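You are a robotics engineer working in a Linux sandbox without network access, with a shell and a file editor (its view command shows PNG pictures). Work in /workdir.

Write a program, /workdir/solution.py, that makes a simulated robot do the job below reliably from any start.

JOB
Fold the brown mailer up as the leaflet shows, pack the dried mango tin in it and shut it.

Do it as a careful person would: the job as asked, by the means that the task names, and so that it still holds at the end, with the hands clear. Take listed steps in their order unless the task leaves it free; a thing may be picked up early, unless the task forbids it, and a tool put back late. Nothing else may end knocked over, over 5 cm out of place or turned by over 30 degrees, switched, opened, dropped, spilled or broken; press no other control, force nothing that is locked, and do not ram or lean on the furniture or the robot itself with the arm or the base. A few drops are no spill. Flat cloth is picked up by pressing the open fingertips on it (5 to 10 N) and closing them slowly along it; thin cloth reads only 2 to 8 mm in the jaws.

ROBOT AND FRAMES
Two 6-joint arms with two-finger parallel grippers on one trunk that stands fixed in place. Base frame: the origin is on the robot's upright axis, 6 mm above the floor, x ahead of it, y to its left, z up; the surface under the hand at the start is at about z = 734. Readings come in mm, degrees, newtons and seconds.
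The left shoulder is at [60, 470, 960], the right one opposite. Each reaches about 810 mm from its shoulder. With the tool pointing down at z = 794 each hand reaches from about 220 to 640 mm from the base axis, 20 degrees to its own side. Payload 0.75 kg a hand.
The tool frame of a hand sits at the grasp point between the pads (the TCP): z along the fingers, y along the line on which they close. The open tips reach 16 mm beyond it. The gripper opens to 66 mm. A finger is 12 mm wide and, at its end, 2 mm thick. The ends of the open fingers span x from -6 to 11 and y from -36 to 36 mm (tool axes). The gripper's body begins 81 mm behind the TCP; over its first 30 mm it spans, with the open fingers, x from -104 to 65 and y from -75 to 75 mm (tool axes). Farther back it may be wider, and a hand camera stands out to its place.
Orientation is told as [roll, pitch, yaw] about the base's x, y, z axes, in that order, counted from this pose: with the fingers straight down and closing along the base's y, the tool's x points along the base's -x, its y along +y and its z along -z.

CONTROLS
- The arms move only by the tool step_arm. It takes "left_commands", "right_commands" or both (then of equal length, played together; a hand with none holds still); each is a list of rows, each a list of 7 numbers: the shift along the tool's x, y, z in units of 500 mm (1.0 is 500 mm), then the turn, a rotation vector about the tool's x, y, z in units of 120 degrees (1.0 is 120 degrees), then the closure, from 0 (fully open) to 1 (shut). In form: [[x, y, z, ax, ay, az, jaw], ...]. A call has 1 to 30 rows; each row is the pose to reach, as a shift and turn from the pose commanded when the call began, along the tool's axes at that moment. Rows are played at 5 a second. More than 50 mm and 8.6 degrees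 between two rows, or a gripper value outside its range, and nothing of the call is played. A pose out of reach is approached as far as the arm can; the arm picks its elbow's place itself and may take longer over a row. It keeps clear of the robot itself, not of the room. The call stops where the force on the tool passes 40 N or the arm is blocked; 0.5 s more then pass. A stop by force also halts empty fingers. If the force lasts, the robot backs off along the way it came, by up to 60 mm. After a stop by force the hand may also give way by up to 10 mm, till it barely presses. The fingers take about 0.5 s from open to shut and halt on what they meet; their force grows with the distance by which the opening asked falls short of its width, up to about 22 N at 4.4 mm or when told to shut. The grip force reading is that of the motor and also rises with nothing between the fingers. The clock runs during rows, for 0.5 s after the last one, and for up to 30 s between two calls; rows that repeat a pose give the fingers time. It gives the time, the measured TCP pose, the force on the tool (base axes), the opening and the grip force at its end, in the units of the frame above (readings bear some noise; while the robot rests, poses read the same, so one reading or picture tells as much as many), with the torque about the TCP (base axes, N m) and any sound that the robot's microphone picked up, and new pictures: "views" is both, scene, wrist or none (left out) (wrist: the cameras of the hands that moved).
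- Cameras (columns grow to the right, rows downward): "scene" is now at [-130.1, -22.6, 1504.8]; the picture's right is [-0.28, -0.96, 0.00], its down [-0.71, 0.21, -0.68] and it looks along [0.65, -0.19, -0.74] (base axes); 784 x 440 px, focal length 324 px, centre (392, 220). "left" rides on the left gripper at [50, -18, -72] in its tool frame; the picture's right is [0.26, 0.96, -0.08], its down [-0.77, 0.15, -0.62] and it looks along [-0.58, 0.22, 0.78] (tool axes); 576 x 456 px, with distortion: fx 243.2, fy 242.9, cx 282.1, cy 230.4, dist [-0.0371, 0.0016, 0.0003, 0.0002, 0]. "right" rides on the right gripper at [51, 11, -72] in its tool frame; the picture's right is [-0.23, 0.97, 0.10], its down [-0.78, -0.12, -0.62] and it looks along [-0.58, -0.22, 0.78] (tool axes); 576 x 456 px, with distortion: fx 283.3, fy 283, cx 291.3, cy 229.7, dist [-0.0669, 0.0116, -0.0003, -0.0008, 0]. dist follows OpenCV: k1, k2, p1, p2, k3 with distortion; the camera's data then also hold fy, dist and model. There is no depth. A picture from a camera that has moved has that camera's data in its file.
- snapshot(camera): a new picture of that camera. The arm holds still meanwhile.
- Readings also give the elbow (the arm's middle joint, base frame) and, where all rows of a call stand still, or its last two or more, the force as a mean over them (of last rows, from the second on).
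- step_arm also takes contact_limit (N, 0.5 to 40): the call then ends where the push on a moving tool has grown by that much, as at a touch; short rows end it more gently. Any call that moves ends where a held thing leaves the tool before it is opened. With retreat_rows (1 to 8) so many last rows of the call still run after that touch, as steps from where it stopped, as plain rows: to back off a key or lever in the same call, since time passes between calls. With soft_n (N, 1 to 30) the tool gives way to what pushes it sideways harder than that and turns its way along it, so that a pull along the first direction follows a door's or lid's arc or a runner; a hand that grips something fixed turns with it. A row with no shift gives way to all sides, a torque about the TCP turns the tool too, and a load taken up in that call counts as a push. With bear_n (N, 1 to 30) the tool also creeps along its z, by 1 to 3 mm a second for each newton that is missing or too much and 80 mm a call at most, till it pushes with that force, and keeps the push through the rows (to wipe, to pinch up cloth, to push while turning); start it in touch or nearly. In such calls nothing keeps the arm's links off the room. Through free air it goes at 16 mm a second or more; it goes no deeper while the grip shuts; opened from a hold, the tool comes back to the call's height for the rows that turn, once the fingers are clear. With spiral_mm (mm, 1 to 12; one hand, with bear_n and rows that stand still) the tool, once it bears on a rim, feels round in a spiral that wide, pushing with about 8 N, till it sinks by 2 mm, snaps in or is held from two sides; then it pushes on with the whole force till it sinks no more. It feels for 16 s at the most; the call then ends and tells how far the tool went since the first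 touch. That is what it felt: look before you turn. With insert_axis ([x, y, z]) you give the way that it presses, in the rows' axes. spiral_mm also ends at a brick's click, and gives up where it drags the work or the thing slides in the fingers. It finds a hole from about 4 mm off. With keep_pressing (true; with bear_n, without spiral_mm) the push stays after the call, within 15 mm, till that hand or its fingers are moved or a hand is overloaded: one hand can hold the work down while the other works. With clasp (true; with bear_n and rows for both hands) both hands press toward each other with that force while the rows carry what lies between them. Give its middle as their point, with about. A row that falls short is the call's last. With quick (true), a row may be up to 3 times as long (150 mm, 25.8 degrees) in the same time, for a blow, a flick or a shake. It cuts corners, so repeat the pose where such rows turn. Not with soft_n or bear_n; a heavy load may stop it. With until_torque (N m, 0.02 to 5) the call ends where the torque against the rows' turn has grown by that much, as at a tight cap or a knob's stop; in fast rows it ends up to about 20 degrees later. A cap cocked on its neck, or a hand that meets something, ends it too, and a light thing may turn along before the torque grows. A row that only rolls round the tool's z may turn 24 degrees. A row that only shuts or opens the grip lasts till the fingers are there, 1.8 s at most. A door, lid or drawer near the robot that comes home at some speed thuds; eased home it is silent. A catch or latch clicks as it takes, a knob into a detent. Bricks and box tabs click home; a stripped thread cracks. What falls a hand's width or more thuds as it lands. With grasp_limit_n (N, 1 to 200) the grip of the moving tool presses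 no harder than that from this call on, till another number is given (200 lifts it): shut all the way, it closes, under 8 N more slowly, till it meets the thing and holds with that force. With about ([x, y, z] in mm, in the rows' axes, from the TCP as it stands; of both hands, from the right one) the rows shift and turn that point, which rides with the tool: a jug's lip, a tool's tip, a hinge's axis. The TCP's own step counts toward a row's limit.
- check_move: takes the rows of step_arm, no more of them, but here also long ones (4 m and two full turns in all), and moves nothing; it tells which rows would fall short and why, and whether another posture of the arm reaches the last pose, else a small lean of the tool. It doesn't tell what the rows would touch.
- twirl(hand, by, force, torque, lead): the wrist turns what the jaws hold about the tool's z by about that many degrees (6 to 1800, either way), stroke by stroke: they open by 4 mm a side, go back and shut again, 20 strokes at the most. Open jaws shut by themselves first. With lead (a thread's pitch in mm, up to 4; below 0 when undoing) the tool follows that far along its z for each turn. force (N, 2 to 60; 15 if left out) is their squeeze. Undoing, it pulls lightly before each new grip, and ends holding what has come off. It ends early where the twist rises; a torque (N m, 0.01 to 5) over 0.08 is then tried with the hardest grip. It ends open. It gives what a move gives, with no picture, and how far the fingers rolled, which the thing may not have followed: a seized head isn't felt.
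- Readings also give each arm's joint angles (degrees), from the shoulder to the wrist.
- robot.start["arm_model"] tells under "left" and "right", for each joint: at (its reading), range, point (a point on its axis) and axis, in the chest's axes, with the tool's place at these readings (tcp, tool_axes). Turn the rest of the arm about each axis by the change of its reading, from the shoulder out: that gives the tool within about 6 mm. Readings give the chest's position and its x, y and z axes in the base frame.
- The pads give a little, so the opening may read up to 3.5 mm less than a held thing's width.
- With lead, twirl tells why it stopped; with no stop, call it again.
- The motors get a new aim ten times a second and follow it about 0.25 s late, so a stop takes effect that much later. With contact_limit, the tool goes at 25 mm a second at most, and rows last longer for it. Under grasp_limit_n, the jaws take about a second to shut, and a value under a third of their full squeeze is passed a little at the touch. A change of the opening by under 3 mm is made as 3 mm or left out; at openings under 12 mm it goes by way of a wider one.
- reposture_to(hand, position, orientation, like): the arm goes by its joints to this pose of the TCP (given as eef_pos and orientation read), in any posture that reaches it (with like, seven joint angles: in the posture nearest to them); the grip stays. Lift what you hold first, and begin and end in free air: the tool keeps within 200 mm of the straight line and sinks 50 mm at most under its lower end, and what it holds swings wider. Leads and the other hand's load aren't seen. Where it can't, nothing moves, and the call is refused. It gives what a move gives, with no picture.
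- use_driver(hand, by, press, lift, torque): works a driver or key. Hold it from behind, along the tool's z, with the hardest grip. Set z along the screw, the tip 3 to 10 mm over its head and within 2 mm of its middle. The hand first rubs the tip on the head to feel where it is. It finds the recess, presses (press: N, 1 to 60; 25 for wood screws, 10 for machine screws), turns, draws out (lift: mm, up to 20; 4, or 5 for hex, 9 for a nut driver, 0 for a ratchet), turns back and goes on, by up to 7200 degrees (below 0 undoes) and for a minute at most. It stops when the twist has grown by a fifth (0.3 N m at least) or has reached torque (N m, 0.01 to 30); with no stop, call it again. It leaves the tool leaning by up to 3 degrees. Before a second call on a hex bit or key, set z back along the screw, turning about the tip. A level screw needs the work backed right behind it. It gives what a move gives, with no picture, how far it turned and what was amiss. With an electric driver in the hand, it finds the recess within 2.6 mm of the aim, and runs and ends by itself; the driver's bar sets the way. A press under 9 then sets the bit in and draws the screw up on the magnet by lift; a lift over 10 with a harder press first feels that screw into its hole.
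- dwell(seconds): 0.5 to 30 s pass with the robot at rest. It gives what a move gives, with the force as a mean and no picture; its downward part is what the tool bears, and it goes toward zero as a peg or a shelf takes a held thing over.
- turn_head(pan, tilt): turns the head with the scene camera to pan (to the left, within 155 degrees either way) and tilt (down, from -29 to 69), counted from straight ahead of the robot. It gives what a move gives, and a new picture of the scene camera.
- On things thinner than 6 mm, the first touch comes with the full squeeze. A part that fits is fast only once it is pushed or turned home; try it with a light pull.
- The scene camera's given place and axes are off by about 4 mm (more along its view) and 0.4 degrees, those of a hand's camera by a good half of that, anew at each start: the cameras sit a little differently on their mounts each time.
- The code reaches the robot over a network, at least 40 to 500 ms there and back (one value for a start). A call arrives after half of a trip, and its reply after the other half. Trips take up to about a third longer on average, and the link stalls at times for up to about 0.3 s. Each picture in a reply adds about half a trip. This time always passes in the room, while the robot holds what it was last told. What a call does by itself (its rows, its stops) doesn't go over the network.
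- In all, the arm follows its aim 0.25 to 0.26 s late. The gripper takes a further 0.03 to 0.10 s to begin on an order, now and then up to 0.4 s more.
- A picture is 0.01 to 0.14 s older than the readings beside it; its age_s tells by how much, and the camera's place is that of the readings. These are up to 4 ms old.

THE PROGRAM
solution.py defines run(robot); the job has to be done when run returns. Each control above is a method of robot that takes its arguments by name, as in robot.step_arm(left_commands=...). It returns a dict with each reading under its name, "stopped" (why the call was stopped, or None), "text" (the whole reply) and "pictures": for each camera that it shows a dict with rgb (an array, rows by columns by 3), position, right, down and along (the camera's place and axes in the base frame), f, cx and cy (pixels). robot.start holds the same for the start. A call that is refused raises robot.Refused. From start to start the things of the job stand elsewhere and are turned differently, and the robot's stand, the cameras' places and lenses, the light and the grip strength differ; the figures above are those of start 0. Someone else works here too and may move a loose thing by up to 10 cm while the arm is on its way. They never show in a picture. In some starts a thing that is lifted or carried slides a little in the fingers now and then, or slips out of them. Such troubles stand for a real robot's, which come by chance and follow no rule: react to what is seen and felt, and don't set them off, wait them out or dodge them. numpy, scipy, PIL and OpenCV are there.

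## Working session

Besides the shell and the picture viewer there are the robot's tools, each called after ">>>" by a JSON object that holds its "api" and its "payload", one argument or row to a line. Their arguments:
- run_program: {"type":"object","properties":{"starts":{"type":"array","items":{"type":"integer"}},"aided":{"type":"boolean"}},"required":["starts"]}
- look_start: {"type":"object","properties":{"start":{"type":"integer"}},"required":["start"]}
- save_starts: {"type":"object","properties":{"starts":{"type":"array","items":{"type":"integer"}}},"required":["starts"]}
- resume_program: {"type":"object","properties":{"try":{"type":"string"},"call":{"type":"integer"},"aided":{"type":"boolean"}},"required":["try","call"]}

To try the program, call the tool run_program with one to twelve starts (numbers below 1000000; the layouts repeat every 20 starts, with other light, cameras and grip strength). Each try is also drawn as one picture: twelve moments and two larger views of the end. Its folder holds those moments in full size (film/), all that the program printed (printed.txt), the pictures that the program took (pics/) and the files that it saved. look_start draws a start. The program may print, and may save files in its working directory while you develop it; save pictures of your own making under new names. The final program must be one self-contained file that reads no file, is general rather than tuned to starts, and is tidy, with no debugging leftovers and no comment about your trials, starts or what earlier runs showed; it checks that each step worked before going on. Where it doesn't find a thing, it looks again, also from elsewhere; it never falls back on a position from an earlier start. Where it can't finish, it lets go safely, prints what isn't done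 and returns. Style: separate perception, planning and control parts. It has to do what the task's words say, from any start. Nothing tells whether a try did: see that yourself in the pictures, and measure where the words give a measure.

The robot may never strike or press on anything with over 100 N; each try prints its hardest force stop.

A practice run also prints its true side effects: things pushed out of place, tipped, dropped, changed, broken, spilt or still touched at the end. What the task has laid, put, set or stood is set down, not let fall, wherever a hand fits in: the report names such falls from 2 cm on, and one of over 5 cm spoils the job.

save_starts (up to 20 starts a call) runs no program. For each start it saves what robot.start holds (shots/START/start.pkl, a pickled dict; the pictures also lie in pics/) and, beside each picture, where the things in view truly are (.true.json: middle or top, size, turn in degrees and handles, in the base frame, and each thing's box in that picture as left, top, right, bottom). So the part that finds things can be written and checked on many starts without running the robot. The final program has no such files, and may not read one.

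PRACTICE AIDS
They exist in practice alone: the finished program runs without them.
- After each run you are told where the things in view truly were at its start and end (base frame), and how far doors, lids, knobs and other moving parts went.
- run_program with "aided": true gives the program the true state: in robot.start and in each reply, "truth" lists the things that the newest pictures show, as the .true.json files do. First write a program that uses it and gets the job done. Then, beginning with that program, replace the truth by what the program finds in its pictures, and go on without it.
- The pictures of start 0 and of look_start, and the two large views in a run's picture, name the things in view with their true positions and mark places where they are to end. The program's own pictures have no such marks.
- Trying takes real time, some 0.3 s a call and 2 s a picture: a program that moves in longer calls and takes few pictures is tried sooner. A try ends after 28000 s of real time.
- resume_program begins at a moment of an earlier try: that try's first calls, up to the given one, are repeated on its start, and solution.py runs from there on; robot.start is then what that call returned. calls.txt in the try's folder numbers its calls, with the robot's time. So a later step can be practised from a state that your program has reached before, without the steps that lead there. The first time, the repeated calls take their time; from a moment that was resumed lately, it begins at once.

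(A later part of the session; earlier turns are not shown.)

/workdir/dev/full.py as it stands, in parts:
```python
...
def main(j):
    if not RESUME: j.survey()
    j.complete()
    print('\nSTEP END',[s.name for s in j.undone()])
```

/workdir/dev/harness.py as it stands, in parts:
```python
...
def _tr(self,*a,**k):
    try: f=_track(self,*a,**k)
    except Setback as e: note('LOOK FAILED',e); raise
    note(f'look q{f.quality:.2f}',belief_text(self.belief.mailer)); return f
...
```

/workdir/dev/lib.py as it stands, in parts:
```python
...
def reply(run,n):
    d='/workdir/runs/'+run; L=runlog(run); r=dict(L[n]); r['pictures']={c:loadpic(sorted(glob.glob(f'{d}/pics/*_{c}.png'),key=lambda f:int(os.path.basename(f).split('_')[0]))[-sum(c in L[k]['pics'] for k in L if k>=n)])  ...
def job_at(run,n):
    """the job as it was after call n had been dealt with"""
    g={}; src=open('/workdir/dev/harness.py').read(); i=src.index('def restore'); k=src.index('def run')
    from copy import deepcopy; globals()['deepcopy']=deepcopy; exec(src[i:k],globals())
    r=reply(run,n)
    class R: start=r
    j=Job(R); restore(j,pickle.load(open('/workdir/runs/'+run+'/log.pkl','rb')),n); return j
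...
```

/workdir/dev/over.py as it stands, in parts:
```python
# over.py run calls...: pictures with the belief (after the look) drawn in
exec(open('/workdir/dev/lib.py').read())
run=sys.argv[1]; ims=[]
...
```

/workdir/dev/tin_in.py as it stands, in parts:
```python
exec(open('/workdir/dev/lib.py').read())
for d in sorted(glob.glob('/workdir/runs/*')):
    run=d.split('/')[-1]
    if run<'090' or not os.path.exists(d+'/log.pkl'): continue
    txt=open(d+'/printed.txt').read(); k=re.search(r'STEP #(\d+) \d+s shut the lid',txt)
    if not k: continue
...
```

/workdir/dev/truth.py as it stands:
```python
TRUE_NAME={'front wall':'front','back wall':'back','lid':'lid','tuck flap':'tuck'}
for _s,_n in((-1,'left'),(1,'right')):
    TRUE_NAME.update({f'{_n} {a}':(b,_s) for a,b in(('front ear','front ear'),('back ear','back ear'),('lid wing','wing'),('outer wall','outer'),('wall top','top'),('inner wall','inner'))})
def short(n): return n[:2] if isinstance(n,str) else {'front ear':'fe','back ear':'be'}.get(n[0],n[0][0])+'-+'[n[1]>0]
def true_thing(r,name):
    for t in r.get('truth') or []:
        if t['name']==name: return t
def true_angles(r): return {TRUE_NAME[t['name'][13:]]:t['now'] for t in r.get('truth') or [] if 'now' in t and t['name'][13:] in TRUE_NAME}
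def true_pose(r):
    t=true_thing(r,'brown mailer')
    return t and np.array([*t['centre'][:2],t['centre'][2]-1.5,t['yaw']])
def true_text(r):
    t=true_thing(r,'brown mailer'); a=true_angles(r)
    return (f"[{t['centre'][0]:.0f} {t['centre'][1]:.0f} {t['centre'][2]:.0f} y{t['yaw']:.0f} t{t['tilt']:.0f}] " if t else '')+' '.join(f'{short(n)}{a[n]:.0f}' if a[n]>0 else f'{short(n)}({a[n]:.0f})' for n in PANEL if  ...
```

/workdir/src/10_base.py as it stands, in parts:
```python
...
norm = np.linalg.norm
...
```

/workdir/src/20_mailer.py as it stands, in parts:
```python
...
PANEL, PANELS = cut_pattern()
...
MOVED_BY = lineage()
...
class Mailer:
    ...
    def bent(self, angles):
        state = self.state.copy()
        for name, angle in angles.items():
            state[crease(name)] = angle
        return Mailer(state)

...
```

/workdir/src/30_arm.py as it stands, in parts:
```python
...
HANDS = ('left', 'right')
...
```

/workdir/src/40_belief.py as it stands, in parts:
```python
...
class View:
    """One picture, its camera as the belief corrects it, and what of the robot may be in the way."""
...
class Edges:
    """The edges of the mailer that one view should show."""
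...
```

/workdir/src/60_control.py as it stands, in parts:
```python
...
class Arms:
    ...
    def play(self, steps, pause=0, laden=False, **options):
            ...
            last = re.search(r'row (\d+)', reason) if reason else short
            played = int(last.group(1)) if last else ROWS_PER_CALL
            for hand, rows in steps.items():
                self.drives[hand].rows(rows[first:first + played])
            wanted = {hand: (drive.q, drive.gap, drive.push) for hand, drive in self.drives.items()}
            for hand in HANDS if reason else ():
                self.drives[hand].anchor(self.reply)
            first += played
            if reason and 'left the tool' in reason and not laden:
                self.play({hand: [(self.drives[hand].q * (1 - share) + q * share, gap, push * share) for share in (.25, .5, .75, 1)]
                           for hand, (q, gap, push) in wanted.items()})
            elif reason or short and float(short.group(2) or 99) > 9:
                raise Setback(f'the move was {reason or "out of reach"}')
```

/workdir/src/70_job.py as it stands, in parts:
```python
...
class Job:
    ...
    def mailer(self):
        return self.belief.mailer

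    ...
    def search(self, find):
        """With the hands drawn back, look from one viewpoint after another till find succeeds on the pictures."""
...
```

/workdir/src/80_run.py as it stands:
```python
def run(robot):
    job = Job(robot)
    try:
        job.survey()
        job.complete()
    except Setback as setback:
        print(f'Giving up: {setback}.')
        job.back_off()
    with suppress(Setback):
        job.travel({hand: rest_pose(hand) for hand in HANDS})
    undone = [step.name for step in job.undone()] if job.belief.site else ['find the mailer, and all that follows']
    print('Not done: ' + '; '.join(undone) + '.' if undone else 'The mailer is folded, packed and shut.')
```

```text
truly, at the end (base frame, mm): brown mailer left wall top middle [407.0, 89.0, 800.0], turned to 91.7 degrees (shut 90.0, open 0.0); brown mailer right wall top middle [403.0, -87.0, 800.0], turned to 93.4 degrees (shut 90.0, open 0.0); brown mailer left outer wall middle [407.0, 92.0, 774.0], turned to 89.5 degrees (shut 90.0, open 0.0); brown mailer right outer wall middle [403.0, -90.0, 774.0], turned to 89.4 degrees (shut 90.0, open 0.0); brown mailer left lid wing middle [406.0, 81.0, 778.0], turned to 88.8 degrees (shut 90.0, open 0.0); brown mailer left inner wall middle [407.0, 85.0, 774.0], turned to 87.5 degrees (shut 90.0, open 0.0); brown mailer right lid wing middle [403.0, -79.0, 778.0], turned to 88.8 degrees (shut 90.0, open 0.0); brown mailer right inner wall middle [403.0, -83.0, 773.0], turned to 85.8 degrees (shut 90.0, open 0.0); brown mailer right front ear middle [323.0, -94.0, 772.0], turned to -67.4 degrees (shut 90.0, open 0.0); brown mailer lid middle [405.0, 1.0, 797.0], turned to 91.0 degrees (shut 90.0, open 0.0); brown mailer front wall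 middle [348.0, 2.0, 773.0], turned to 89.0 degrees (shut 90.0, open 0.0); brown mailer tuck flap middle [351.0, 2.0, 772.0], turned to 88.5 degrees (shut 90.0, open 0.0); brown mailer back wall middle [461.0, 0.0, 773.0], turned to 91.4 degrees (shut 90.0, open 0.0)
truly, parts that move: brown mailer back wall turns from 90 (shut) to 0 (open) degrees: -0 at the start, -0.4 to 147.1 on the way, 91.4 at the end; brown mailer lid turns from 90 (shut) to 0 (open) degrees: -0 at the start, -42 to 91 on the way, 91 at the end; brown mailer left back ear turns from 90 (shut) to 0 (open) degrees: 0 at the start, -23.9 to 166.8 on the way, 89.5 at the end; brown mailer left lid wing turns from 90 (shut) to 0 (open) degrees: 0 at the start, 0 to 161.6 on the way, 88.8 at the end; brown mailer tuck flap turns from 90 (shut) to 0 (open) degrees: -0 at the start, -0 to 130.5 on the way, 88.5 at the end; brown mailer right lid wing turns from 90 (shut) to 0 (open) degrees: 0 at the start, 0 to 161.6 on the way, 88.8 at the end; brown mailer right back ear turns from 90 (shut) to 0 (open) degrees: 0 at the start, -23.9 to 164.6 on the way, 89.5 at the end; brown mailer left outer wall turns from 90 (shut) to 0 (open) degrees: -0 at the start, -0 to 90.5 on the way, 89.5 at the end

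start 146: the program ran to its end; ended at 972 s after 294 calls; force stops 0; side effects: none; picture: runs/117_start146/film.png
truly, at the start (base frame, mm): brown mailer middle [338.0, 115.0, 747.0], turned -112.0 degrees; dried mango tin middle [489.0, -259.0, 762.0], turned 120.0 degrees; brown mailer inside top [341.0, 113.0, 748.0], turned -112.0 degrees; brown mailer left wall top middle [392.0, 252.0, 747.0], turned to 0.0 degrees (shut 90.0, open 0.0); brown mailer left outer wall middle [381.0, 224.0, 747.0], turned to -0.0 degrees (shut 90.0, open 0.0); brown mailer left inner wall middle [402.0, 279.0, 747.0], turned to 0.0 degrees (shut 90.0, open 0.0); brown mailer left back ear middle [455.0, 189.0, 747.0], turned to 0.0 degrees (shut 90.0, open 0.0); brown mailer right inner wall middle [273.0, -49.0, 747.0], turned to 0.0 degrees (shut 90.0, open 0.0); brown mailer right back ear middle [372.0, -19.0, 747.0], turned to 0.0 degrees (shut 90.0, open 0.0); brown mailer left front ear middle [303.0, 249.0, 747.0], turned to -0.0 degrees (shut 90.0, open 0.0); brown mailer right wall top middle [284.0, -22.0, 747.0], turned to 0.0 degrees (shut 90.0, open 0.0); brown mailer right outer wall middle [294.0, 6.0, 747.0], turned to -0.0 degrees (shut 90.0, open 0.0); brown mailer right lid wing middle [455.0, -38.0, 747.0], turned to 0.0 degrees (shut 90.0, open 0.0); brown mailer back wall middle [415.0, 84.0, 747.0], turned to -0.0 degrees (shut 90.0, open 0.0); brown mailer left lid wing middle [528.0, 146.0, 747.0], turned to 0.0 degrees (shut 90.0, open 0.0); brown mailer front wall middle [261.0, 145.0, 747.0], turned to 0.0 degrees (shut 90.0, open 0.0)
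truly, at the end (base frame, mm): brown mailer left wall top middle [410.0, 82.0, 800.0], turned to 91.6 degrees (shut 90.0, open 0.0); brown mailer right wall top middle [427.0, -93.0, 800.0], turned to 92.8 degrees (shut 90.0, open 0.0); brown mailer left outer wall middle [409.0, 85.0, 774.0], turned to 89.5 degrees (shut 90.0, open 0.0); brown mailer left lid wing middle [411.0, 74.0, 778.0], turned to 88.8 degrees (shut 90.0, open 0.0); brown mailer right outer wall middle [427.0, -96.0, 774.0], turned to 89.5 degrees (shut 90.0, open 0.0); brown mailer left inner wall middle [410.0, 78.0, 774.0], turned to 87.6 degrees (shut 90.0, open 0.0); brown mailer right lid wing middle [427.0, -85.0, 778.0], turned to 88.8 degrees (shut 90.0, open 0.0); brown mailer right inner wall middle [427.0, -89.0, 774.0], turned to 86.4 degrees (shut 90.0, open 0.0); brown mailer lid middle [419.0, -5.0, 798.0], turned to 91.5 degrees (shut 90.0, open 0.0); brown mailer front wall middle [362.0, -11.0, 773.0], turned to 89.3 degrees (shut 90.0, open 0.0); brown mailer tuck flap middle [365.0, -11.0, 772.0], turned to 88.0 degrees (shut 90.0, open 0.0); brown mailer back wall middle [474.0, 0.0, 774.0], turned to 90.9 degrees (shut 90.0, open 0.0); leaflet middle [719.0, 146.0, 878.0], turned -67.0 degrees
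truly, parts that move: brown mailer left wall top turns from 90 (shut) to 0 (open) degrees: 0 at the start, 0 to 94.1 on the way, 91.6 at the end; brown mailer left outer wall turns from 90 (shut) to 0 (open) degrees: -0 at the start, -0 to 90.5 on the way, 89.5 at the end; brown mailer left inner wall turns from 90 (shut) to 0 (open) degrees: 0 at the start, 0 to 109 on the way, 87.6 at the end; brown mailer left back ear turns from 90 (shut) to 0 (open) degrees: 0 at the start, -15.9 to 170.4 on the way, 89.5 at the end; brown mailer right inner wall turns from 90 (shut) to 0 (open) degrees: 0 at the start, 0 to 101.3 on the way, 86.4 at the end; brown mailer right back ear turns from 90 (shut) to 0 (open) degrees: 0 at the start, -15.9 to 166.7 on the way, 89.5 at the end; brown mailer left front ear turns from 90 (shut) to 0 (open) degrees: -0 at the start, -27.8 to 172 on the way, 89.5 at the end; brown mailer right wall top turns from 90 (shut) to 0 (open) degrees: 0 at the start, 0 to 94.7 on the way, 92.8 at the end

start 147: the program ran to its end; ended at 848 s after 283 calls; force stops 0; side effects: none; picture: runs/117_start147/film.png
truly, at the start (base frame, mm): brown mailer middle [455.0, -21.0, 740.0], turned -146.0 degrees; dried mango tin middle [403.0, -338.0, 755.0], turned -154.0 degrees; brown mailer inside top [457.0, -25.0, 741.0], turned -146.0 degrees; brown mailer right lid wing middle [467.0, -214.0, 740.0], turned to 0.0 degrees (shut 90.0, open 0.0); brown mailer front wall middle [408.0, 47.0, 740.0], turned to 0.0 degrees (shut 90.0, open 0.0); brown mailer right front ear middle [316.0, -17.0, 740.0], turned to -0.0 degrees (shut 90.0, open 0.0); brown mailer right back ear middle [408.0, -152.0, 740.0], turned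 to 0.0 degrees (shut 90.0, open 0.0); brown mailer left front ear middle [501.0, 110.0, 740.0], turned to -0.0 degrees (shut 90.0, open 0.0); brown mailer right inner wall middle [309.0, -121.0, 740.0], turned to 0.0 degrees (shut 90.0, open 0.0); brown mailer right outer wall middle [358.0, -87.0, 740.0], turned to -0.0 degrees (shut 90.0, open 0.0); brown mailer right wall top middle [333.0, -104.0, 740.0], turned to 0.0 degrees (shut 90.0, open 0.0); brown mailer tuck flap middle [591.0, -221.0, 740.0], turned to -0.0 degrees (shut 90.0, open 0.0); brown mailer lid middle [548.0, -157.0, 740.0], turned to -0.0 degrees (shut 90.0, open 0.0); brown mailer back wall middle [502.0, -90.0, 740.0], turned to -0.0 degrees (shut 90.0, open 0.0); brown mailer left outer wall middle [552.0, 45.0, 740.0], turned to -0.0 degrees (shut 90.0, open 0.0); leaflet middle [718.0, -334.0, 871.0], turned -136.0 degrees
truly, at the end (base frame, mm): brown mailer right wall top middle [436.0, -121.0, 793.0], turned to 92.7 degrees (shut 90.0, open 0.0); brown mailer left wall top middle [437.0, 54.0, 793.0], turned to 91.7 degrees (shut 90.0, open 0.0); brown mailer right outer wall middle [436.0, -124.0, 766.0], turned to 89.5 degrees (shut 90.0, open 0.0); brown mailer right lid wing middle [436.0, -113.0, 771.0], turned to 88.8 degrees (shut 90.0, open 0.0); brown mailer right inner wall middle [436.0, -117.0, 766.0], turned to 86.5 degrees (shut 90.0, open 0.0); brown mailer left outer wall middle [437.0, 58.0, 766.0], turned to 89.5 degrees (shut 90.0, open 0.0); brown mailer left lid wing middle [437.0, 46.0, 771.0], turned to 88.8 degrees (shut 90.0, open 0.0); brown mailer left inner wall middle [437.0, 50.0, 766.0], turned to 87.5 degrees (shut 90.0, open 0.0); brown mailer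 lid middle [437.0, -33.0, 790.0], turned to 91.5 degrees (shut 90.0, open 0.0); brown mailer front wall middle [379.0, -33.0, 766.0], turned to 89.3 degrees (shut 90.0, open 0.0); brown mailer tuck flap middle [383.0, -33.0, 765.0], turned to 88.0 degrees (shut 90.0, open 0.0); brown mailer back wall middle [492.0, -34.0, 766.0], turned to 90.9 degrees (shut 90.0, open 0.0); leaflet middle [718.0, -334.0, 871.0], turned -136.0 degrees
truly, parts that move: brown mailer right lid wing turns from 90 (shut) to 0 (open) degrees: 0 at the start, 0 to 172 on the way, 88.8 at the end; brown mailer front wall turns from 90 (shut) to 0 (open) degrees: 0 at the start, 0 to 152.4 on the way, 89.3 at the end; brown mailer right front ear turns from 90 (shut) to 0 (open) degrees: -0 at the start, -39.8 to 168.2 on the way, 89.5 at the end; brown mailer right back ear turns from 90 (shut) to 0 (open) degrees: 0 at the start, -16.6 to 171.7 on the way, 89.5 at the end; brown mailer left front ear turns from 90 (shut) to 0 (open) degrees: -0 at the start, -39.8 to 166.5 on the way, 89.5 at the end; brown mailer right inner wall turns from 90 (shut) to 0 (open) degrees: 0 at the start, 0 to 109.5 on the way, 86.5 at the end; brown mailer right outer wall turns from 90 (shut) to 0 (open) degrees: -0 at the start, -0 to 90.5 on the way, 89.5 at the end; brown mailer right wall top turns from 90 (shut) to 0 (open) degrees: 0 at the start, 0 to 94.2 on the way, 92.7 at the end

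start 148: the program ran to its end; ended at 1104 s after 314 calls; force stops 0; side effects: none; picture: runs/117_start148/film.png
truly, at the start (base frame, mm): brown mailer middle [464.0, 144.0, 748.0], turned -26.0 degrees; dried mango tin middle [390.0, -71.0, 763.0], turned 117.0 degrees; brown mailer inside top [465.0, 147.0, 749.0], turned -26.0 degrees; brown mailer left back ear middle [398.0, 266.0, 748.0], turned to 0.0 degrees (shut 90.0, open 0.0); brown mailer front wall middle [428.0, 69.0, 748.0], turned to 0.0 degrees (shut 90.0, open 0.0); brown mailer left outer wall middle [358.0, 194.0, 748.0], turned to -0.0 degrees (shut 90.0, open 0.0); brown mailer left wall top middle [331.0, 207.0, 748.0], turned to -0.0 degrees (shut 90.0, open 0.0); brown mailer left inner wall middle [304.0, 220.0, 748.0], turned to -0.0 degrees (shut 90.0, open 0.0); brown mailer left front ear middle [327.0, 118.0, 748.0], turned to -0.0 degrees (shut 90.0, open 0.0); brown mailer left lid wing middle [446.0, 336.0, 748.0], turned to 0.0 degrees (shut 90.0, open 0.0); brown mailer back wall middle [499.0, 219.0, 748.0], turned to -0.0 degrees (shut 90.0, open 0.0); brown mailer right front ear middle [530.0, 22.0, 748.0], turned to -0.0 degrees (shut 90.0, open 0.0); brown mailer lid middle [534.0, 292.0, 748.0], turned to -0.0 degrees (shut 90.0, open 0.0); brown mailer tuck flap middle [568.0, 362.0, 748.0], turned to -0.0 degrees (shut 90.0, open 0.0); brown mailer right outer wall middle [570.0, 93.0, 748.0], turned to -0.0 degrees (shut 90.0, open 0.0); brown mailer right back ear middle [600.0, 169.0, 748.0], turned to 0.0 degrees (shut 90.0, open 0.0)
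truly, at the end (base frame, mm): brown mailer right wall top middle [354.0, -88.0, 800.0], turned to 92.7 degrees (shut 90.0, open 0.0); brown mailer left wall top middle [400.0, 82.0, 801.0], turned to 91.3 degrees (shut 90.0, open 0.0); brown mailer right outer wall middle [353.0, -91.0, 774.0], turned to 89.5 degrees (shut 90.0, open 0.0); brown mailer right lid wing middle [356.0, -80.0, 779.0], turned to 88.8 degrees (shut 90.0, open 0.0); brown mailer right inner wall middle [355.0, -84.0, 774.0], turned to 86.6 degrees (shut 90.0, open 0.0); brown mailer left outer wall middle [401.0, 85.0, 774.0], turned to 89.5 degrees (shut 90.0, open 0.0); brown mailer left lid wing middle [398.0, 74.0, 779.0], turned to 88.8 degrees (shut 90.0, open 0.0); brown mailer left inner wall middle [399.0, 78.0, 774.0], turned to 87.9 degrees (shut 90.0, open 0.0); brown mailer lid middle [377.0, -3.0, 798.0], turned to 91.0 degrees (shut 90.0, open 0.0); brown mailer front wall middle [322.0, 12.0, 774.0], turned to 89.0 degrees (shut 90.0, open 0.0); brown mailer back wall middle [431.0, -18.0, 774.0], turned to 91.4 degrees (shut 90.0, open 0.0); leaflet middle [681.0, -124.0, 879.0], turned -138.0 degrees
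truly, parts that move: brown mailer left back ear turns from 90 (shut) to 0 (open) degrees: 0 at the start, -17 to 169.9 on the way, 89.5 at the end; brown mailer front wall turns from 90 (shut) to 0 (open) degrees: 0 at the start, 0 to 150.2 on the way, 89 at the end; brown mailer left outer wall turns from 90 (shut) to 0 (open) degrees: -0 at the start, -0 to 90.5 on the way, 89.5 at the end; brown mailer left wall top turns from 90 (shut) to 0 (open) degrees: -0 at the start, -0 to 94 on the way, 91.3 at the end; brown mailer left inner wall turns from 90 (shut) to 0 (open) degrees: -0 at the start, -0 to 109.8 on the way, 87.9 at the end; brown mailer left front ear turns from 90 (shut) to 0 (open) degrees: -0 at the start, -31.8 to 167.6 on the way, 89.5 at the end; brown mailer left lid wing turns from 90 (shut) to 0 (open) degrees: 0 at the start, -0.1 to 169.5 on the way, 88.8 at the end; brown mailer back wall turns from 90 (shut) to 0 (open) degrees: -0 at the start, -0 to 144.4 on the way, 91.4 at the end

start 149: the program ran to its end; ended at 782 s after 247 calls; force stops 0; side effects: none; picture: runs/117_start149/film.png
truly, at the start (base frame, mm): brown mailer middle [458.0, 161.0, 738.0], turned -170.0 degrees; dried mango tin middle [356.0, -139.0, 753.0], turned 133.0 degrees; brown mailer inside top [459.0, 157.0, 739.0], turned -170.0 degrees; brown mailer right lid wing middle [391.0, -19.0, 738.0], turned to 0.0 degrees (shut 90.0, open 0.0); brown mailer right back ear middle [363.0, 61.0, 738.0], turned to 0.0 degrees (shut 90.0, open 0.0); brown mailer right inner wall middle [284.0, 130.0, 738.0], turned to 0.0 degrees (shut 90.0, open 0.0); brown mailer right wall top middle [313.0, 135.0, 738.0], turned to 0.0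 degrees (shut 90.0, open 0.0); brown mailer lid middle [488.0, -1.0, 738.0], turned to -0.0 degrees (shut 90.0, open 0.0); brown mailer right outer wall middle [343.0, 140.0, 738.0], turned to -0.0 degrees (shut 90.0, open 0.0); brown mailer tuck flap middle [502.0, -77.0, 738.0], turned to -0.0 degrees (shut 90.0, open 0.0); brown mailer back wall middle [473.0, 79.0, 738.0], turned to -0.0 degrees (shut 90.0, open 0.0); brown mailer right front ear middle [333.0, 221.0, 738.0], turned to -0.0 degrees (shut 90.0, open 0.0); brown mailer front wall middle [443.0, 243.0, 738.0], turned to 0.0 degrees (shut 90.0, open 0.0); brown mailer left lid wing middle [585.0, 16.0, 738.0], turned to 0.0 degrees (shut 90.0, open 0.0); brown mailer left front ear middle [554.0, 262.0, 738.0], turned to -0.0 degrees (shut 90.0, open 0.0); brown mailer left outer wall middle [574.0, 182.0, 738.0], turned to -0.0 degrees (shut 90.0, open 0.0)
truly, at the end (base frame, mm): brown mailer right wall top middle [446.0, -95.0, 790.0], turned to 92.7 degrees (shut 90.0, open 0.0); brown mailer left wall top middle [446.0, 81.0, 791.0], turned to 91.1 degrees (shut 90.0, open 0.0); brown mailer right outer wall middle [446.0, -98.0, 764.0], turned to 89.5 degrees (shut 90.0, open 0.0); brown mailer left outer wall middle [446.0, 84.0, 764.0], turned to 89.5 degrees (shut 90.0, open 0.0); brown mailer right lid wing middle [446.0, -87.0, 769.0], turned to 88.8 degrees (shut 90.0, open 0.0); brown mailer left lid wing middle [446.0, 73.0, 769.0], turned to 88.8 degrees (shut 90.0, open 0.0); brown mailer right inner wall middle [446.0, -91.0, 764.0], turned to 86.6 degrees (shut 90.0, open 0.0); brown mailer left inner wall middle [446.0, 77.0, 764.0], turned to 88.1 degrees (shut 90.0, open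 0.0); brown mailer lid middle [446.0, -7.0, 788.0], turned to 91.5 degrees (shut 90.0, open 0.0); brown mailer front wall middle [389.0, -7.0, 764.0], turned to 89.3 degrees (shut 90.0, open 0.0); brown mailer tuck flap middle [392.0, -7.0, 763.0], turned to 88.0 degrees (shut 90.0, open 0.0); brown mailer back wall middle [502.0, -7.0, 764.0], turned to 90.9 degrees (shut 90.0, open 0.0); leaflet middle [811.0, -13.0, 869.0], turned -121.0 degrees
truly, parts that move: brown mailer right lid wing turns from 90 (shut) to 0 (open) degrees: 0 at the start, 0 to 167.4 on the way, 88.8 at the end; brown mailer right back ear turns from 90 (shut) to 0 (open) degrees: 0 at the start, -16.3 to 165.1 on the way, 89.5 at the end; brown mailer right inner wall turns from 90 (shut) to 0 (open) degrees: 0 at the start, 0 to 108.6 on the way, 86.6 at the end; brown mailer right wall top turns from 90 (shut) to 0 (open) degrees: 0 at the start, 0 to 94.1 on the way, 92.7 at the end; brown mailer lid turns from 90 (shut) to 0 (open) degrees: -0 at the start, -30 to 91.5 on the way, 91.5 at the end; brown mailer right outer wall turns from 90 (shut) to 0 (open) degrees: -0 at the start, -0 to 90.5 on the way, 89.5 at the end; brown mailer tuck flap turns from 90 (shut) to 0 (open) degrees: -0 at the start, -0 to 130.6 on the way, 88 at the end; brown mailer back wall turns from 90 (shut) to 0 (open) degrees: -0 at the start, -0 to 144 on the way, 90.9 at the end

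start 157: the program ran to its end; ended at 942 s after 293 calls; force stops 0; side effects: none; picture: runs/117_start157/film.png
truly, at the start (base frame, mm): brown mailer middle [355.0, 99.0, 734.0], turned -75.0 degrees; dried mango tin middle [602.0, -198.0, 749.0], turned 21.0 degrees; brown mailer inside top [359.0, 100.0, 735.0], turned -75.0 degrees; brown mailer left outer wall middle [325.0, 212.0, 734.0], turned to -0.0 degrees (shut 90.0, open 0.0); brown mailer left back ear middle [405.0, 228.0, 734.0], turned to 0.0 degrees (shut 90.0, open 0.0); brown mailer left wall top middle [317.0, 241.0, 734.0], turned to 0.0 degrees (shut 90.0, open 0.0); brown mailer left inner wall middle [310.0, 269.0, 734.0], turned to 0.0 degrees (shut 90.0, open 0.0); brown mailer back wall middle [436.0, 120.0, 734.0], turned to -0.0 degrees (shut 90.0, open 0.0); brown mailer left front ear middle [247.0, 186.0, 734.0], turned to -0.0 degrees (shut 90.0, open 0.0); brown mailer left lid wing middle [490.0, 237.0, 734.0], turned to 0.0 degrees (shut 90.0, open 0.0); brown mailer front wall middle [275.0, 77.0, 734.0], turned to 0.0 degrees (shut 90.0, open 0.0); brown mailer lid middle [514.0, 141.0, 734.0], turned to -0.0 degrees (shut 90.0, open 0.0); brown mailer right back ear middle [463.0, 11.0, 734.0], turned to 0.0 degrees (shut 90.0, open 0.0); brown mailer right outer wall middle [385.0, -15.0, 734.0], turned to -0.0 degrees (shut 90.0, open 0.0); brown mailer tuck flap middle [589.0, 161.0, 734.0], turned to -0.0 degrees (shut 90.0, open 0.0); brown mailer right lid wing middle [541.0, 46.0, 734.0], turned to 0.0 degrees (shut 90.0, open 0.0)
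truly, at the end (base frame, mm): brown mailer left wall top middle [431.0, 99.0, 787.0], turned to 91.3 degrees (shut 90.0, open 0.0); brown mailer right wall top middle [432.0, -76.0, 787.0], turned to 92.7 degrees (shut 90.0, open 0.0); brown mailer left outer wall middle [431.0, 103.0, 760.0], turned to 89.5 degrees (shut 90.0, open 0.0); brown mailer left lid wing middle [431.0, 92.0, 765.0], turned to 88.8 degrees (shut 90.0, open 0.0); brown mailer right outer wall middle [432.0, -79.0, 760.0], turned to 89.5 degrees (shut 90.0, open 0.0); brown mailer left inner wall middle [431.0, 96.0, 761.0], turned to 87.9 degrees (shut 90.0, open 0.0); brown mailer right lid wing middle [432.0, -68.0, 765.0], turned to 88.8 degrees (shut 90.0, open 0.0); brown mailer right inner wall middle [432.0, -72.0, 760.0], turned to 86.5 degrees (shut 90.0, open 0.0); brown mailer lid middle [432.0, 12.0, 784.0], turned to 91.2 degrees (shut 90.0, open 0.0); brown mailer front wall middle [375.0, 11.0, 760.0], turned to 89.2 degrees (shut 90.0, open 0.0); brown mailer tuck flap middle [378.0, 11.0, 759.0], turned to 88.3 degrees (shut 90.0, open 0.0); brown mailer back wall middle [487.0, 12.0, 760.0], turned to 91.2 degrees (shut 90.0, open 0.0); leaflet middle [738.0, 310.0, 865.0], turned -60.0 degrees
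truly, parts that move: brown mailer left outer wall turns from 90 (shut) to 0 (open) degrees: -0 at the start, -0 to 90.5 on the way, 89.5 at the end; brown mailer left back ear turns from 90 (shut) to 0 (open) degrees: 0 at the start, -12.1 to 167.8 on the way, 89.5 at the end; brown mailer left wall top turns from 90 (shut) to 0 (open) degrees: 0 at the start, 0 to 94 on the way, 91.3 at the end; brown mailer left inner wall turns from 90 (shut) to 0 (open) degrees: 0 at the start, 0 to 108.8 on the way, 87.9 at the end; brown mailer back wall turns from 90 (shut) to 0 (open) degrees: -0 at the start, -0 to 142.3 on the way, 91.2 at the end; brown mailer left front ear turns from 90 (shut) to 0 (open) degrees: -0 at the start, -28.7 to 171.4 on the way, 89.5 at the end; brown mailer left lid wing turns from 90 (shut) to 0 (open) degrees: 0 at the start, 0 to 155.5 on the way, 88.8 at the end; brown mailer front wall turns from 90 (shut) to 0 (open) degrees: 0 at the start, 0 to 149.4 on the way, 89.2 at the end

start 137: the program ran to its end; ended at 336 s after 107 calls; force stops 1, the hardest at 43 N; side effects: none; picture: runs/117_start137/film.png
truly, at the start (base frame, mm): brown mailer middle [270.0, 326.0, 747.0], turned -120.0 degrees; dried mango tin middle [241.0, -68.0, 763.0], turned -34.0 degrees; brown mailer inside top [273.0, 324.0, 749.0], turned -120.0 degrees; brown mailer left front ear middle [255.0, 464.0, 747.0], turned to -0.0 degrees (shut 90.0, open 0.0); brown mailer front wall middle [198.0, 367.0, 747.0], turned to 0.0 degrees (shut 90.0, open 0.0); brown mailer left outer wall middle [328.0, 428.0, 747.0], turned to -0.0 degrees (shut 90.0, open 0.0); brown mailer left wall top middle [343.0, 454.0, 747.0],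 turned to 0.0 degrees (shut 90.0, open 0.0); brown mailer left inner wall middle [358.0, 479.0, 747.0], turned to 0.0 degrees (shut 90.0, open 0.0); brown mailer left back ear middle [396.0, 382.0, 747.0], turned to 0.0 degrees (shut 90.0, open 0.0); brown mailer back wall middle [342.0, 284.0, 747.0], turned to -0.0 degrees (shut 90.0, open 0.0); brown mailer right outer wall middle [211.0, 224.0, 747.0], turned to -0.0 degrees (shut 90.0, open 0.0); oregano jar middle [160.0, -742.0, 780.0], turned -96.0 degrees; brown mailer right inner wall middle [181.0, 173.0, 747.0], turned to 0.0 degrees (shut 90.0, open 0.0); brown mailer right back ear middle [284.0, 188.0, 747.0], turned to 0.0 degrees (shut 90.0, open 0.0); brown mailer left lid wing middle [462.0, 328.0, 747.0], turned to 0.0 degrees (shut 90.0, open 0.0); brown mailer lid middle [412.0, 244.0, 747.0], turned to -0.0 degrees (shut 90.0, open 0.0)
truly, at the end (base frame, mm): brown mailer middle [270.0, -115.0, 747.0], turned -35.0 degrees; dried mango tin middle [556.0, 503.0, 763.0], turned 34.0 degrees; brown mailer inside top [272.0, -111.0, 749.0], turned -35.0 degrees; brown mailer right front ear middle [315.0, -246.0, 747.0], turned to 0.0 degrees (shut 90.0, open 0.0); brown mailer left lid wing middle [283.0, 78.0, 747.0], turned to -0.0 degrees (shut 90.0, open 0.0); brown mailer front wall middle [222.0, -183.0, 747.0], turned to 0.0 degrees (shut 90.0, open 0.0); brown mailer right outer wall middle [366.0, -182.0, 747.0], turned to -0.0 degrees (shut 90.0, open 0.0); brown mailer tuck flap middle [408.0, 84.0, 747.0], turned to 0.1 degrees (shut 90.0, open 0.0); brown mailer right wall top middle [391.0, -199.0, 747.0], turned to 0.0 degrees (shut 90.0, open 0.0); brown mailer right inner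 wall middle [415.0, -216.0, 747.0], turned to 0.0 degrees (shut 90.0, open 0.0); brown mailer lid middle [364.0, 20.0, 747.0], turned to 0.0 degrees (shut 90.0, open 0.0); brown mailer left back ear middle [224.0, 16.0, 747.0], turned to 0.0 degrees (shut 90.0, open 0.0); brown mailer right back ear middle [408.0, -112.0, 747.0], turned to 0.0 degrees (shut 90.0, open 0.0); brown mailer back wall middle [317.0, -47.0, 747.0], turned to -0.0 degrees (shut 90.0, open 0.0); brown mailer left outer wall middle [173.0, -48.0, 747.0], turned to 0.0 degrees (shut 90.0, open 0.0); brown mailer right lid wing middle [445.0, -35.0, 747.0], turned to 0.0 degrees (shut 90.0, open 0.0)
truly, parts that move: brown mailer left front ear turns from 90 (shut) to 0 (open) degrees: -0 at the start, -0 to -0 on the way, 0 at the end; brown mailer front wall turns from 90 (shut) to 0 (open) degrees: 0 at the start, 0 to 0 on the way, 0 at the end; brown mailer left outer wall turns from 90 (shut) to 0 (open) degrees: -0 at the start, -0 to -0 on the way, 0 at the end; brown mailer left wall top turns from 90 (shut) to 0 (open) degrees: 0 at the start, 0 to 0 on the way, 0 at the end; brown mailer left inner wall turns from 90 (shut) to 0 (open) degrees: 0 at the start, 0 to 0 on the way, 0 at the end; brown mailer left back ear turns from 90 (shut) to 0 (open) degrees: 0 at the start, 0 to 0.7 on the way, 0 at the end; brown mailer back wall turns from 90 (shut) to 0 (open) degrees: -0 at the start, -0 to 0.2 on the way, -0 at the end; brown mailer right outer wall turns from 90 (shut) to 0 (open) degrees: -0 at the start, -0 to 0.1 on the way, -0 at the end
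```

```bash
cd /workdir && cat > dev/brief.py <<'E'
# brief.py K : per run only the steps with trouble or repeats
import sys,glob,re,collections
for d in sorted(glob.glob('/workdir/runs/*'))[-int(sys.argv[1]):]:
    steps=[];tail=[];seen=collections.Counter()
    for l in open(d+'/printed.txt'):
        if l.startswith('STEP END'): tail.append(' END '+l[9:80].strip())
        elif l.startswith('STEP'):
            w=l.split(); nm=''.join(x[:3].capitalize() for x in w[3:] if x not in('the','to','and','in','off','over'))[:9]; seen[nm]+=1
            steps.append([' '+w[1]+nm]+(['*'] if seen[nm]>(3 if nm[:3] in('Lay','Mak') else 1) else []))
        elif l.startswith('Trying'): (steps[-1] if steps else tail).append('[FAIL '+(l.split(': ',1)[1] if steps else l).strip().replace('the ','')[:75]+']')
        elif 'LOOK FAILED' in l: steps[-1].append('[LOOK]')
        elif 'thud' in l or 'left the tool' in l or 'passed its limit' in l: steps[-1].append('['+l.strip()[:60]+']')
        elif 'WRONG' in l:
            w=[x for x in l.split('WRONG')[1].split() if not re.match(r'[ti][-+]',x)]
            if w: steps[-1].append('[WRONG '+' '.join(w)+']')
        elif 'Error' in l or '.Setback' in l or l.startswith(('Giving','Not done','The mailer is')): tail.append(' || '+l.strip()[:200])
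    print('==',d.split('/')[-1],''.join(''.join(s) for s in steps if len(s)>1),*tail)
E
python3 dev/brief.py 12
```

```text
== 117_start137  #29LayBlaStr[LOOK] #40LayBlaStr[LOOK] #51LayBlaStr*[LOOK] #62LayBlaStr*[LOOK] #74LayBlaStr*[! 81 stopped in row 1 (right hand): the force on the tool pa][FAIL move was stopped in row 1 (right hand): force on tool passed its limit at 4] #86LayBlaStr* #99LayBlaStr*  END ['lay the blank straight', 'get the lid off the table', 'crease the tuc
== 117_start140  #3PutTinAsi[FAIL tin has been moved.] #8PutTinAsi*  END []
== 117_start141   END []
== 117_start142  #52RaiFroBac[FAIL front wall does not follow finger.] #66RaiFroBac*[FAIL front wall does not follow finger.] #80RaiFroBac*[! 97 stopped in row 10 (left hand): the force on the tool pa] #179RolLefSid* #194RolLefSid* #209RolLefSid* #231RolLefSid*[! 240 stopped in row 9 (left hand): the held thing left the ] #249RolLefSid* #271RolLefSid* #286RolLefSid*  END ['roll the left side over', 'press the left side home', 'get the right
== 117_start143  #3PutTinAsi[FAIL tin has been moved.] #8PutTinAsi*  END []
== 117_start144  #232MakRooPac[FAIL tin has been moved.] #244PacTin*  END []
== 117_start145  #48RaiFroBac[FAIL front wall does not follow finger.] #62RaiFroBac*[FAIL front wall does not follow finger.] #76RaiFroBac*[FAIL front wall does not follow finger.] #90RaiFroBac*[FAIL front wall does not follow finger.] #104RaiFroBac*[WRONG fe+78] #124TurTraFac[WRONG fe+80] #131FolRigBac[WRONG fe+82] #142MakRooFol[WRONG fe+84][WRONG fe+86] #160FolLefBac[WRONG fe+86] #171GetLefSid[WRONG fe+86] #183RolLefSid[WRONG fe+86] #199PreLefSid[WRONG fe+85] #205GetRigSid[WRONG fe+84] #217RolRigSid[WRONG fe+87] #232PreRigSid[WRONG fe+90] #238FolLefWin[WRONG fe+90] #252FolRigWin[WRONG fe+90] #266MakRooPac[WRONG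 fe+90][WRONG fe+90] #288FinTin[WRONG fe+90] #291ShuLid[WRONG fe+90 tu-30]  END []
== 117_start146  #59RaiFroBac[FAIL front wall does not follow finger.] #73RaiFroBac*[FAIL front wall does not follow finger.] #87RaiFroBac*  END []
== 117_start147  #40LayBlaStr*  END []
== 117_start148  #41LayBlaStr* #49LayBlaStr* #85RaiFroBac[LOOK][FAIL mailer is not where it should be.] #99RaiFroBac*  END []
== 117_start149   END []
== 117_start157  #40LayBlaStr* #77RaiFroBac[FAIL front wall does not follow finger.] #91RaiFroBac* #283ShuLid[WRONG w-80]  END []
```

```bash
cd /workdir && for s in 142 145 146 148 157; do echo == $s; grep -A9 "raise the front" runs/117_start$s/printed.txt | grep -B1 "Trying" | grep -v "Trying\|^--" | cut -c1-200; done; grep -m1 -B8 -A3 "WRONG" runs/117_start145/printed.txt | cut -c1-220
```

```text
== 142
#62 180s look q0.84 [409 66 737 y-178] fr99 li7 tu70 | [409 67 737 y-178 t0] fr138 li9 fe-(-8) fe+(-8)
#76 257s look q0.86 [406 57 736 y-177] fr96 ba2 li7 tu70 fe-(-3) | [408 59 737 y-177 t0] fr134 li10
== 145
#58 181s look q0.77 [407 -58 745 y-2] fr97 li6 tu67 | [413 -62 747 y-2 t0] fr140 li8 fe-(-11) fe+(-11)
#72 257s look q0.86 [408 -50 745 y0] fr98 ba4 li3 tu68 | [416 -54 747 y0 t0] fr138 li9 fe-(-6) fe+(-6)
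#86 331s look q0.81 [409 -43 745 y2] fr98 ba3 li6 tu67 | [417 -47 747 y1 t0] fr137 li9 fe-(-6) fe+(-6)
#100 406s look q0.81 [411 -36 745 y4] fr100 ba3 li6 tu67 fe-(-2) fe+(-4) | [418 -40 747 y3 t0] fr138 li9 fe-(-6) fe+(-6)
== 146
#69 198s look q0.82 [393 65 745 y-177] fr97 ba5 li7 tu65 | [394 63 747 y-177 t0] fr138 ba4 li8 fe-(-7) fe+(-7)
#83 271s look q0.82 [390 57 745 y-177] fr96 ba7 li5 tu66 fe-(-4) fe+(-2) | [392 55 747 y-176 t0] fr133 ba5 li8
== 148
#95 296s LOOK FAILED the mailer is not where it should be | [417 75 748 y163 t0] fr141 ba4 li7 fe-(-14) fe+(-14)
== 157
#87 244s look q0.76 [417 105 732 y-170] fr95 ba5 li7 tu69 | [419 109 734 y-169 t0] fr136 ba5 li8 fe-(-3) fe+(-3)
Trying to raise the front and back walls: the front wall does not follow the finger.
#104 421s look q0.73 [412 -35 745 y4] fr85 ba4 li4 tu67 fe-(-3) fe+(-5) | [418 -40 747 y3 t0] fr84 li9 tu66
  => [418 -40 747 y3 t0] fr84 li9 tu66 
STEP #104 421s raise the front and back walls
#107 460s look q0.87 [412 -35 745 y4] fr85 ba4 li4 tu68 fe-(-3) fe+(-5) | [418 -40 747 y3 t0] fr84 li9 tu66
#114 482s look q0.80 [411 -28 745 y6] fr100 ba4 li4 tu67 fe-(-2) fe+(-5) | [419 -31 747 y5 t0] fr137 li8 fe-(-4) fe+(-4)
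#119 505s look q0.84 [419 -30 745 y5] fr140 ba103 li13 tu67 fe-(-11) fe+(-12) | [421 -35 747 y5 t0] fr139 ba102 li15 tu67 fe-(-7) fe+(-7)
#124 522s look q0.76 [430 -32 745 y6] fr89 ba81 li(-19) tu53 fe-(-11) be-(-9) fe+78 be+(-10) | [435 -36 747 y5 t0] fr87 ba80 li(-18) tu53 fe-(-11) be-(-9) fe+(-11) be+(-9)
  => [435 -36 747 y5 t0] fr87 ba80 li(-18) tu53 fe-(-11) be-(-9) fe+(-11) be+(-9) WRONG fe+78
STEP #124 522s turn the tray to face the robot
#126 559s look q0.76 [430 -32 745 y6] fr89 ba81 li(-18) tu52 fe-(-11) be-(-9) fe+78 be+(-10) | [435 -36 747 y5 t0] fr87 ba80 li(-18) tu53 fe-(-11) fe+(-11) be+(-9)
#131 574s look q0.77 [391 -2 745 y-88] fr85 ba80 li(-19) tu49 fe-(-11) be-(-8) fe+80 be+(-9) | [396 -6 747 y-88 t0] tu53 fe-(-11) be-(-9) fe+(-11) be+(-9)
```

```bash
cd /workdir && cut -c1-150 runs/117_start137/printed.txt | head -48
```

```text
STEP #3 6s put the tin aside
#19 59s look q0.88 [270 324 750 y-120]  | [270 326 747 y-120 t0] 
  => [270 326 747 y-120 t0]  
STEP #19 59s lay the blank straight
#22 67s look q0.87 [270 325 750 y-120]  | [270 326 747 y-120 t0] 
#29 84s look q0.89 [228 131 749 y-82]  | [228 133 747 y-82 t0] 
  => [228 133 747 y-82 t0]  
STEP #29 84s lay the blank straight
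#31 94s look q0.89 [229 132 749 y-82]  | [228 133 747 y-82 t0] 
#37 110s LOOK FAILED the mailer is not where it should be | [191 41 747 y-83 t0] 
#40 120s look q0.91 [191 40 749 y-83]  | [191 41 747 y-83 t0] 
  => [191 41 747 y-83 t0]  
STEP #40 120s lay the blank straight
#42 136s look q0.87 [191 41 749 y-83]  | [191 41 747 y-83 t0] 
#48 153s LOOK FAILED the mailer is not where it should be | [194 27 747 y-89 t0] 
#51 162s look q0.91 [194 26 749 y-89]  | [194 27 747 y-89 t0] 
  => [194 27 747 y-89 t0]  
STEP #51 162s lay the blank straight
#53 179s look q0.87 [194 26 749 y-89]  | [194 27 747 y-89 t0] 
#59 195s LOOK FAILED the mailer is not where it should be | [197 10 747 y-96 t0] 
#62 204s look q0.92 [197 9 750 y-96]  | [197 10 747 y-96 t0] 
  => [197 10 747 y-96 t0]  
STEP #62 204s lay the blank straight
#64 222s look q0.87 [197 9 750 y-96]  | [197 10 747 y-96 t0] 
#71 239s LOOK FAILED the mailer is not where it should be | [173 -92 747 y-111 t0] 
#74 249s look q0.92 [173 -93 750 y-111]  | [173 -92 747 y-111 t0] 
  => [173 -92 747 y-111 t0]  
STEP #74 249s lay the blank straight
#76 267s look q0.88 [173 -93 750 y-111]  | [173 -92 747 y-111 t0] 
   ! 81 stopped in row 1 (right hand): the force on the tool passed its limit at 43 N (the readings are from after the stop); the commanded pose is no
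Trying to lay the blank straight: the move was stopped in row 1 (right hand): the force on the tool passed its limit at 43 N (the readings are from af
#86 285s look q0.91 [175 -95 749 y-111]  | [175 -95 747 y-111 t0] 
  => [175 -95 747 y-111 t0]  
STEP #86 285s lay the blank straight
#88 292s look q0.91 [175 -95 749 y-111]  | [175 -95 747 y-111 t0] 
#99 314s look q0.86 [236 -126 748 y-66]  | [235 -125 747 y-66 t0] 
  => [235 -125 747 y-66 t0]  
STEP #99 314s lay the blank straight
#101 321s look q0.86 [236 -126 748 y-66]  | [235 -125 747 y-66 t0] 
#107 336s look q0.91 [274 -116 748 y-35]  | [270 -115 747 y-35 t0] 
  => [270 -115 747 y-35 t0]  

STEP END ['lay the blank straight', 'get the lid off the table', 'crease the tuck', 'raise the front and back walls', 'turn the tray to face the robot
                                                                                                                                                      
```

```bash
cd /workdir && cat dev/over.py; python3 dev/over.py 117_start145 124 131; python3 - <<'E'
exec(open('/workdir/dev/lib.py').read())
def curve(run,n,name,angles):
    j=job_at(run,n); views=[View(c,reply(run,n),j.belief) for c in ('scene',)+HANDS]
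    print(run,n,name)
    for v in views:
        out=[]
        for a in angles:
            m=j.mailer.bent({name:a}); e=Edges(v,m); s=e.search(v,1+norm(e.gain,axis=1))[1][:,0]; k=MOVED_BY[e.panels,PANEL[name]]
            out.append(f'{a}:{(s-np.where(e.rim,.45,.3)).sum():.0f}(r{(k&e.rim).sum()}/{s[k&e.rim].sum():.0f} s{(k&~e.rim).sum()}/{s[k&~e.rim].sum():.0f})')
        print('  ',v.name,*out)
curve('117_start145',124,('front ear',1),[-13,-11,-9,30,78])
curve('117_start145',131,('front ear',1),[-13,-11,-9,30,78])
curve('117_start145',58,'front',[0,97,136,138,140])
E
```

```text
# over.py run calls...: pictures with the belief (after the look) drawn in
exec(open('/workdir/dev/lib.py').read())
run=sys.argv[1]; ims=[]
for n in map(int,sys.argv[2:]):
    j=job_at(run,n); r=reply(run,n)
    for c in ('scene','left','right'):
        v=View(c,r,j.belief)
        ims.append(overlay(v,j.mailer,2)[160:616,496:1072].copy() if c=='scene' else overlay(v,j.mailer))
tile(ims,3,scale=.8)
117_start145 124 ('front ear', 1)
   scene -13:131(r17/5 s2/2) -11:132(r16/4 s3/3) -9:130(r16/2 s3/3) 30:130(r6/2 s20/0) 78:138(r2/1 s32/11)
   left -13:91(r0/0 s0/0) -11:91(r0/0 s0/0) -9:91(r0/0 s0/0) 30:91(r0/0 s0/0) 78:91(r0/0 s0/0)
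   right -13:125(r7/7 s2/0) -11:124(r5/5 s3/0) -9:125(r5/5 s3/0) 30:128(r0/0 s16/6) 78:130(r0/0 s24/10)
117_start145 131 ('front ear', 1)
   scene -13:170(r13/10 s12/12) -11:171(r13/11 s12/11) -9:169(r12/11 s13/9) 30:149(r0/0 s34/2) 78:151(r0/0 s29/3)
   left -13:141(r6/4 s4/4) -11:140(r5/3 s4/4) -9:140(r4/3 s4/4) 30:133(r7/6 s15/1) 78:129(r1/0 s23/1)
   right -13:128(r20/13 s7/6) -11:134(r19/17 s7/6) -9:133(r17/15 s8/7) 30:105(r11/2 s23/2) 78:105(r9/1 s25/1)
117_start145 58 front
   scene 0:39(r37/0 s0/0) 97:116(r50/46 s43/32) 136:83(r22/22 s69/19) 138:86(r22/22 s72/23) 140:90(r22/22 s71/28)
   left 0:-3(r7/0 s0/0) 97:4(r7/0 s7/5) 136:0(r5/0 s7/5) 138:2(r5/3 s7/4) 140:4(r5/5 s7/4)
   right 0:10(r0/0 s0/0) 97:17(r9/9 s8/0) 136:17(r9/9 s10/1) 138:19(r9/9 s11/4) 140:18(r9/9 s12/3)
```

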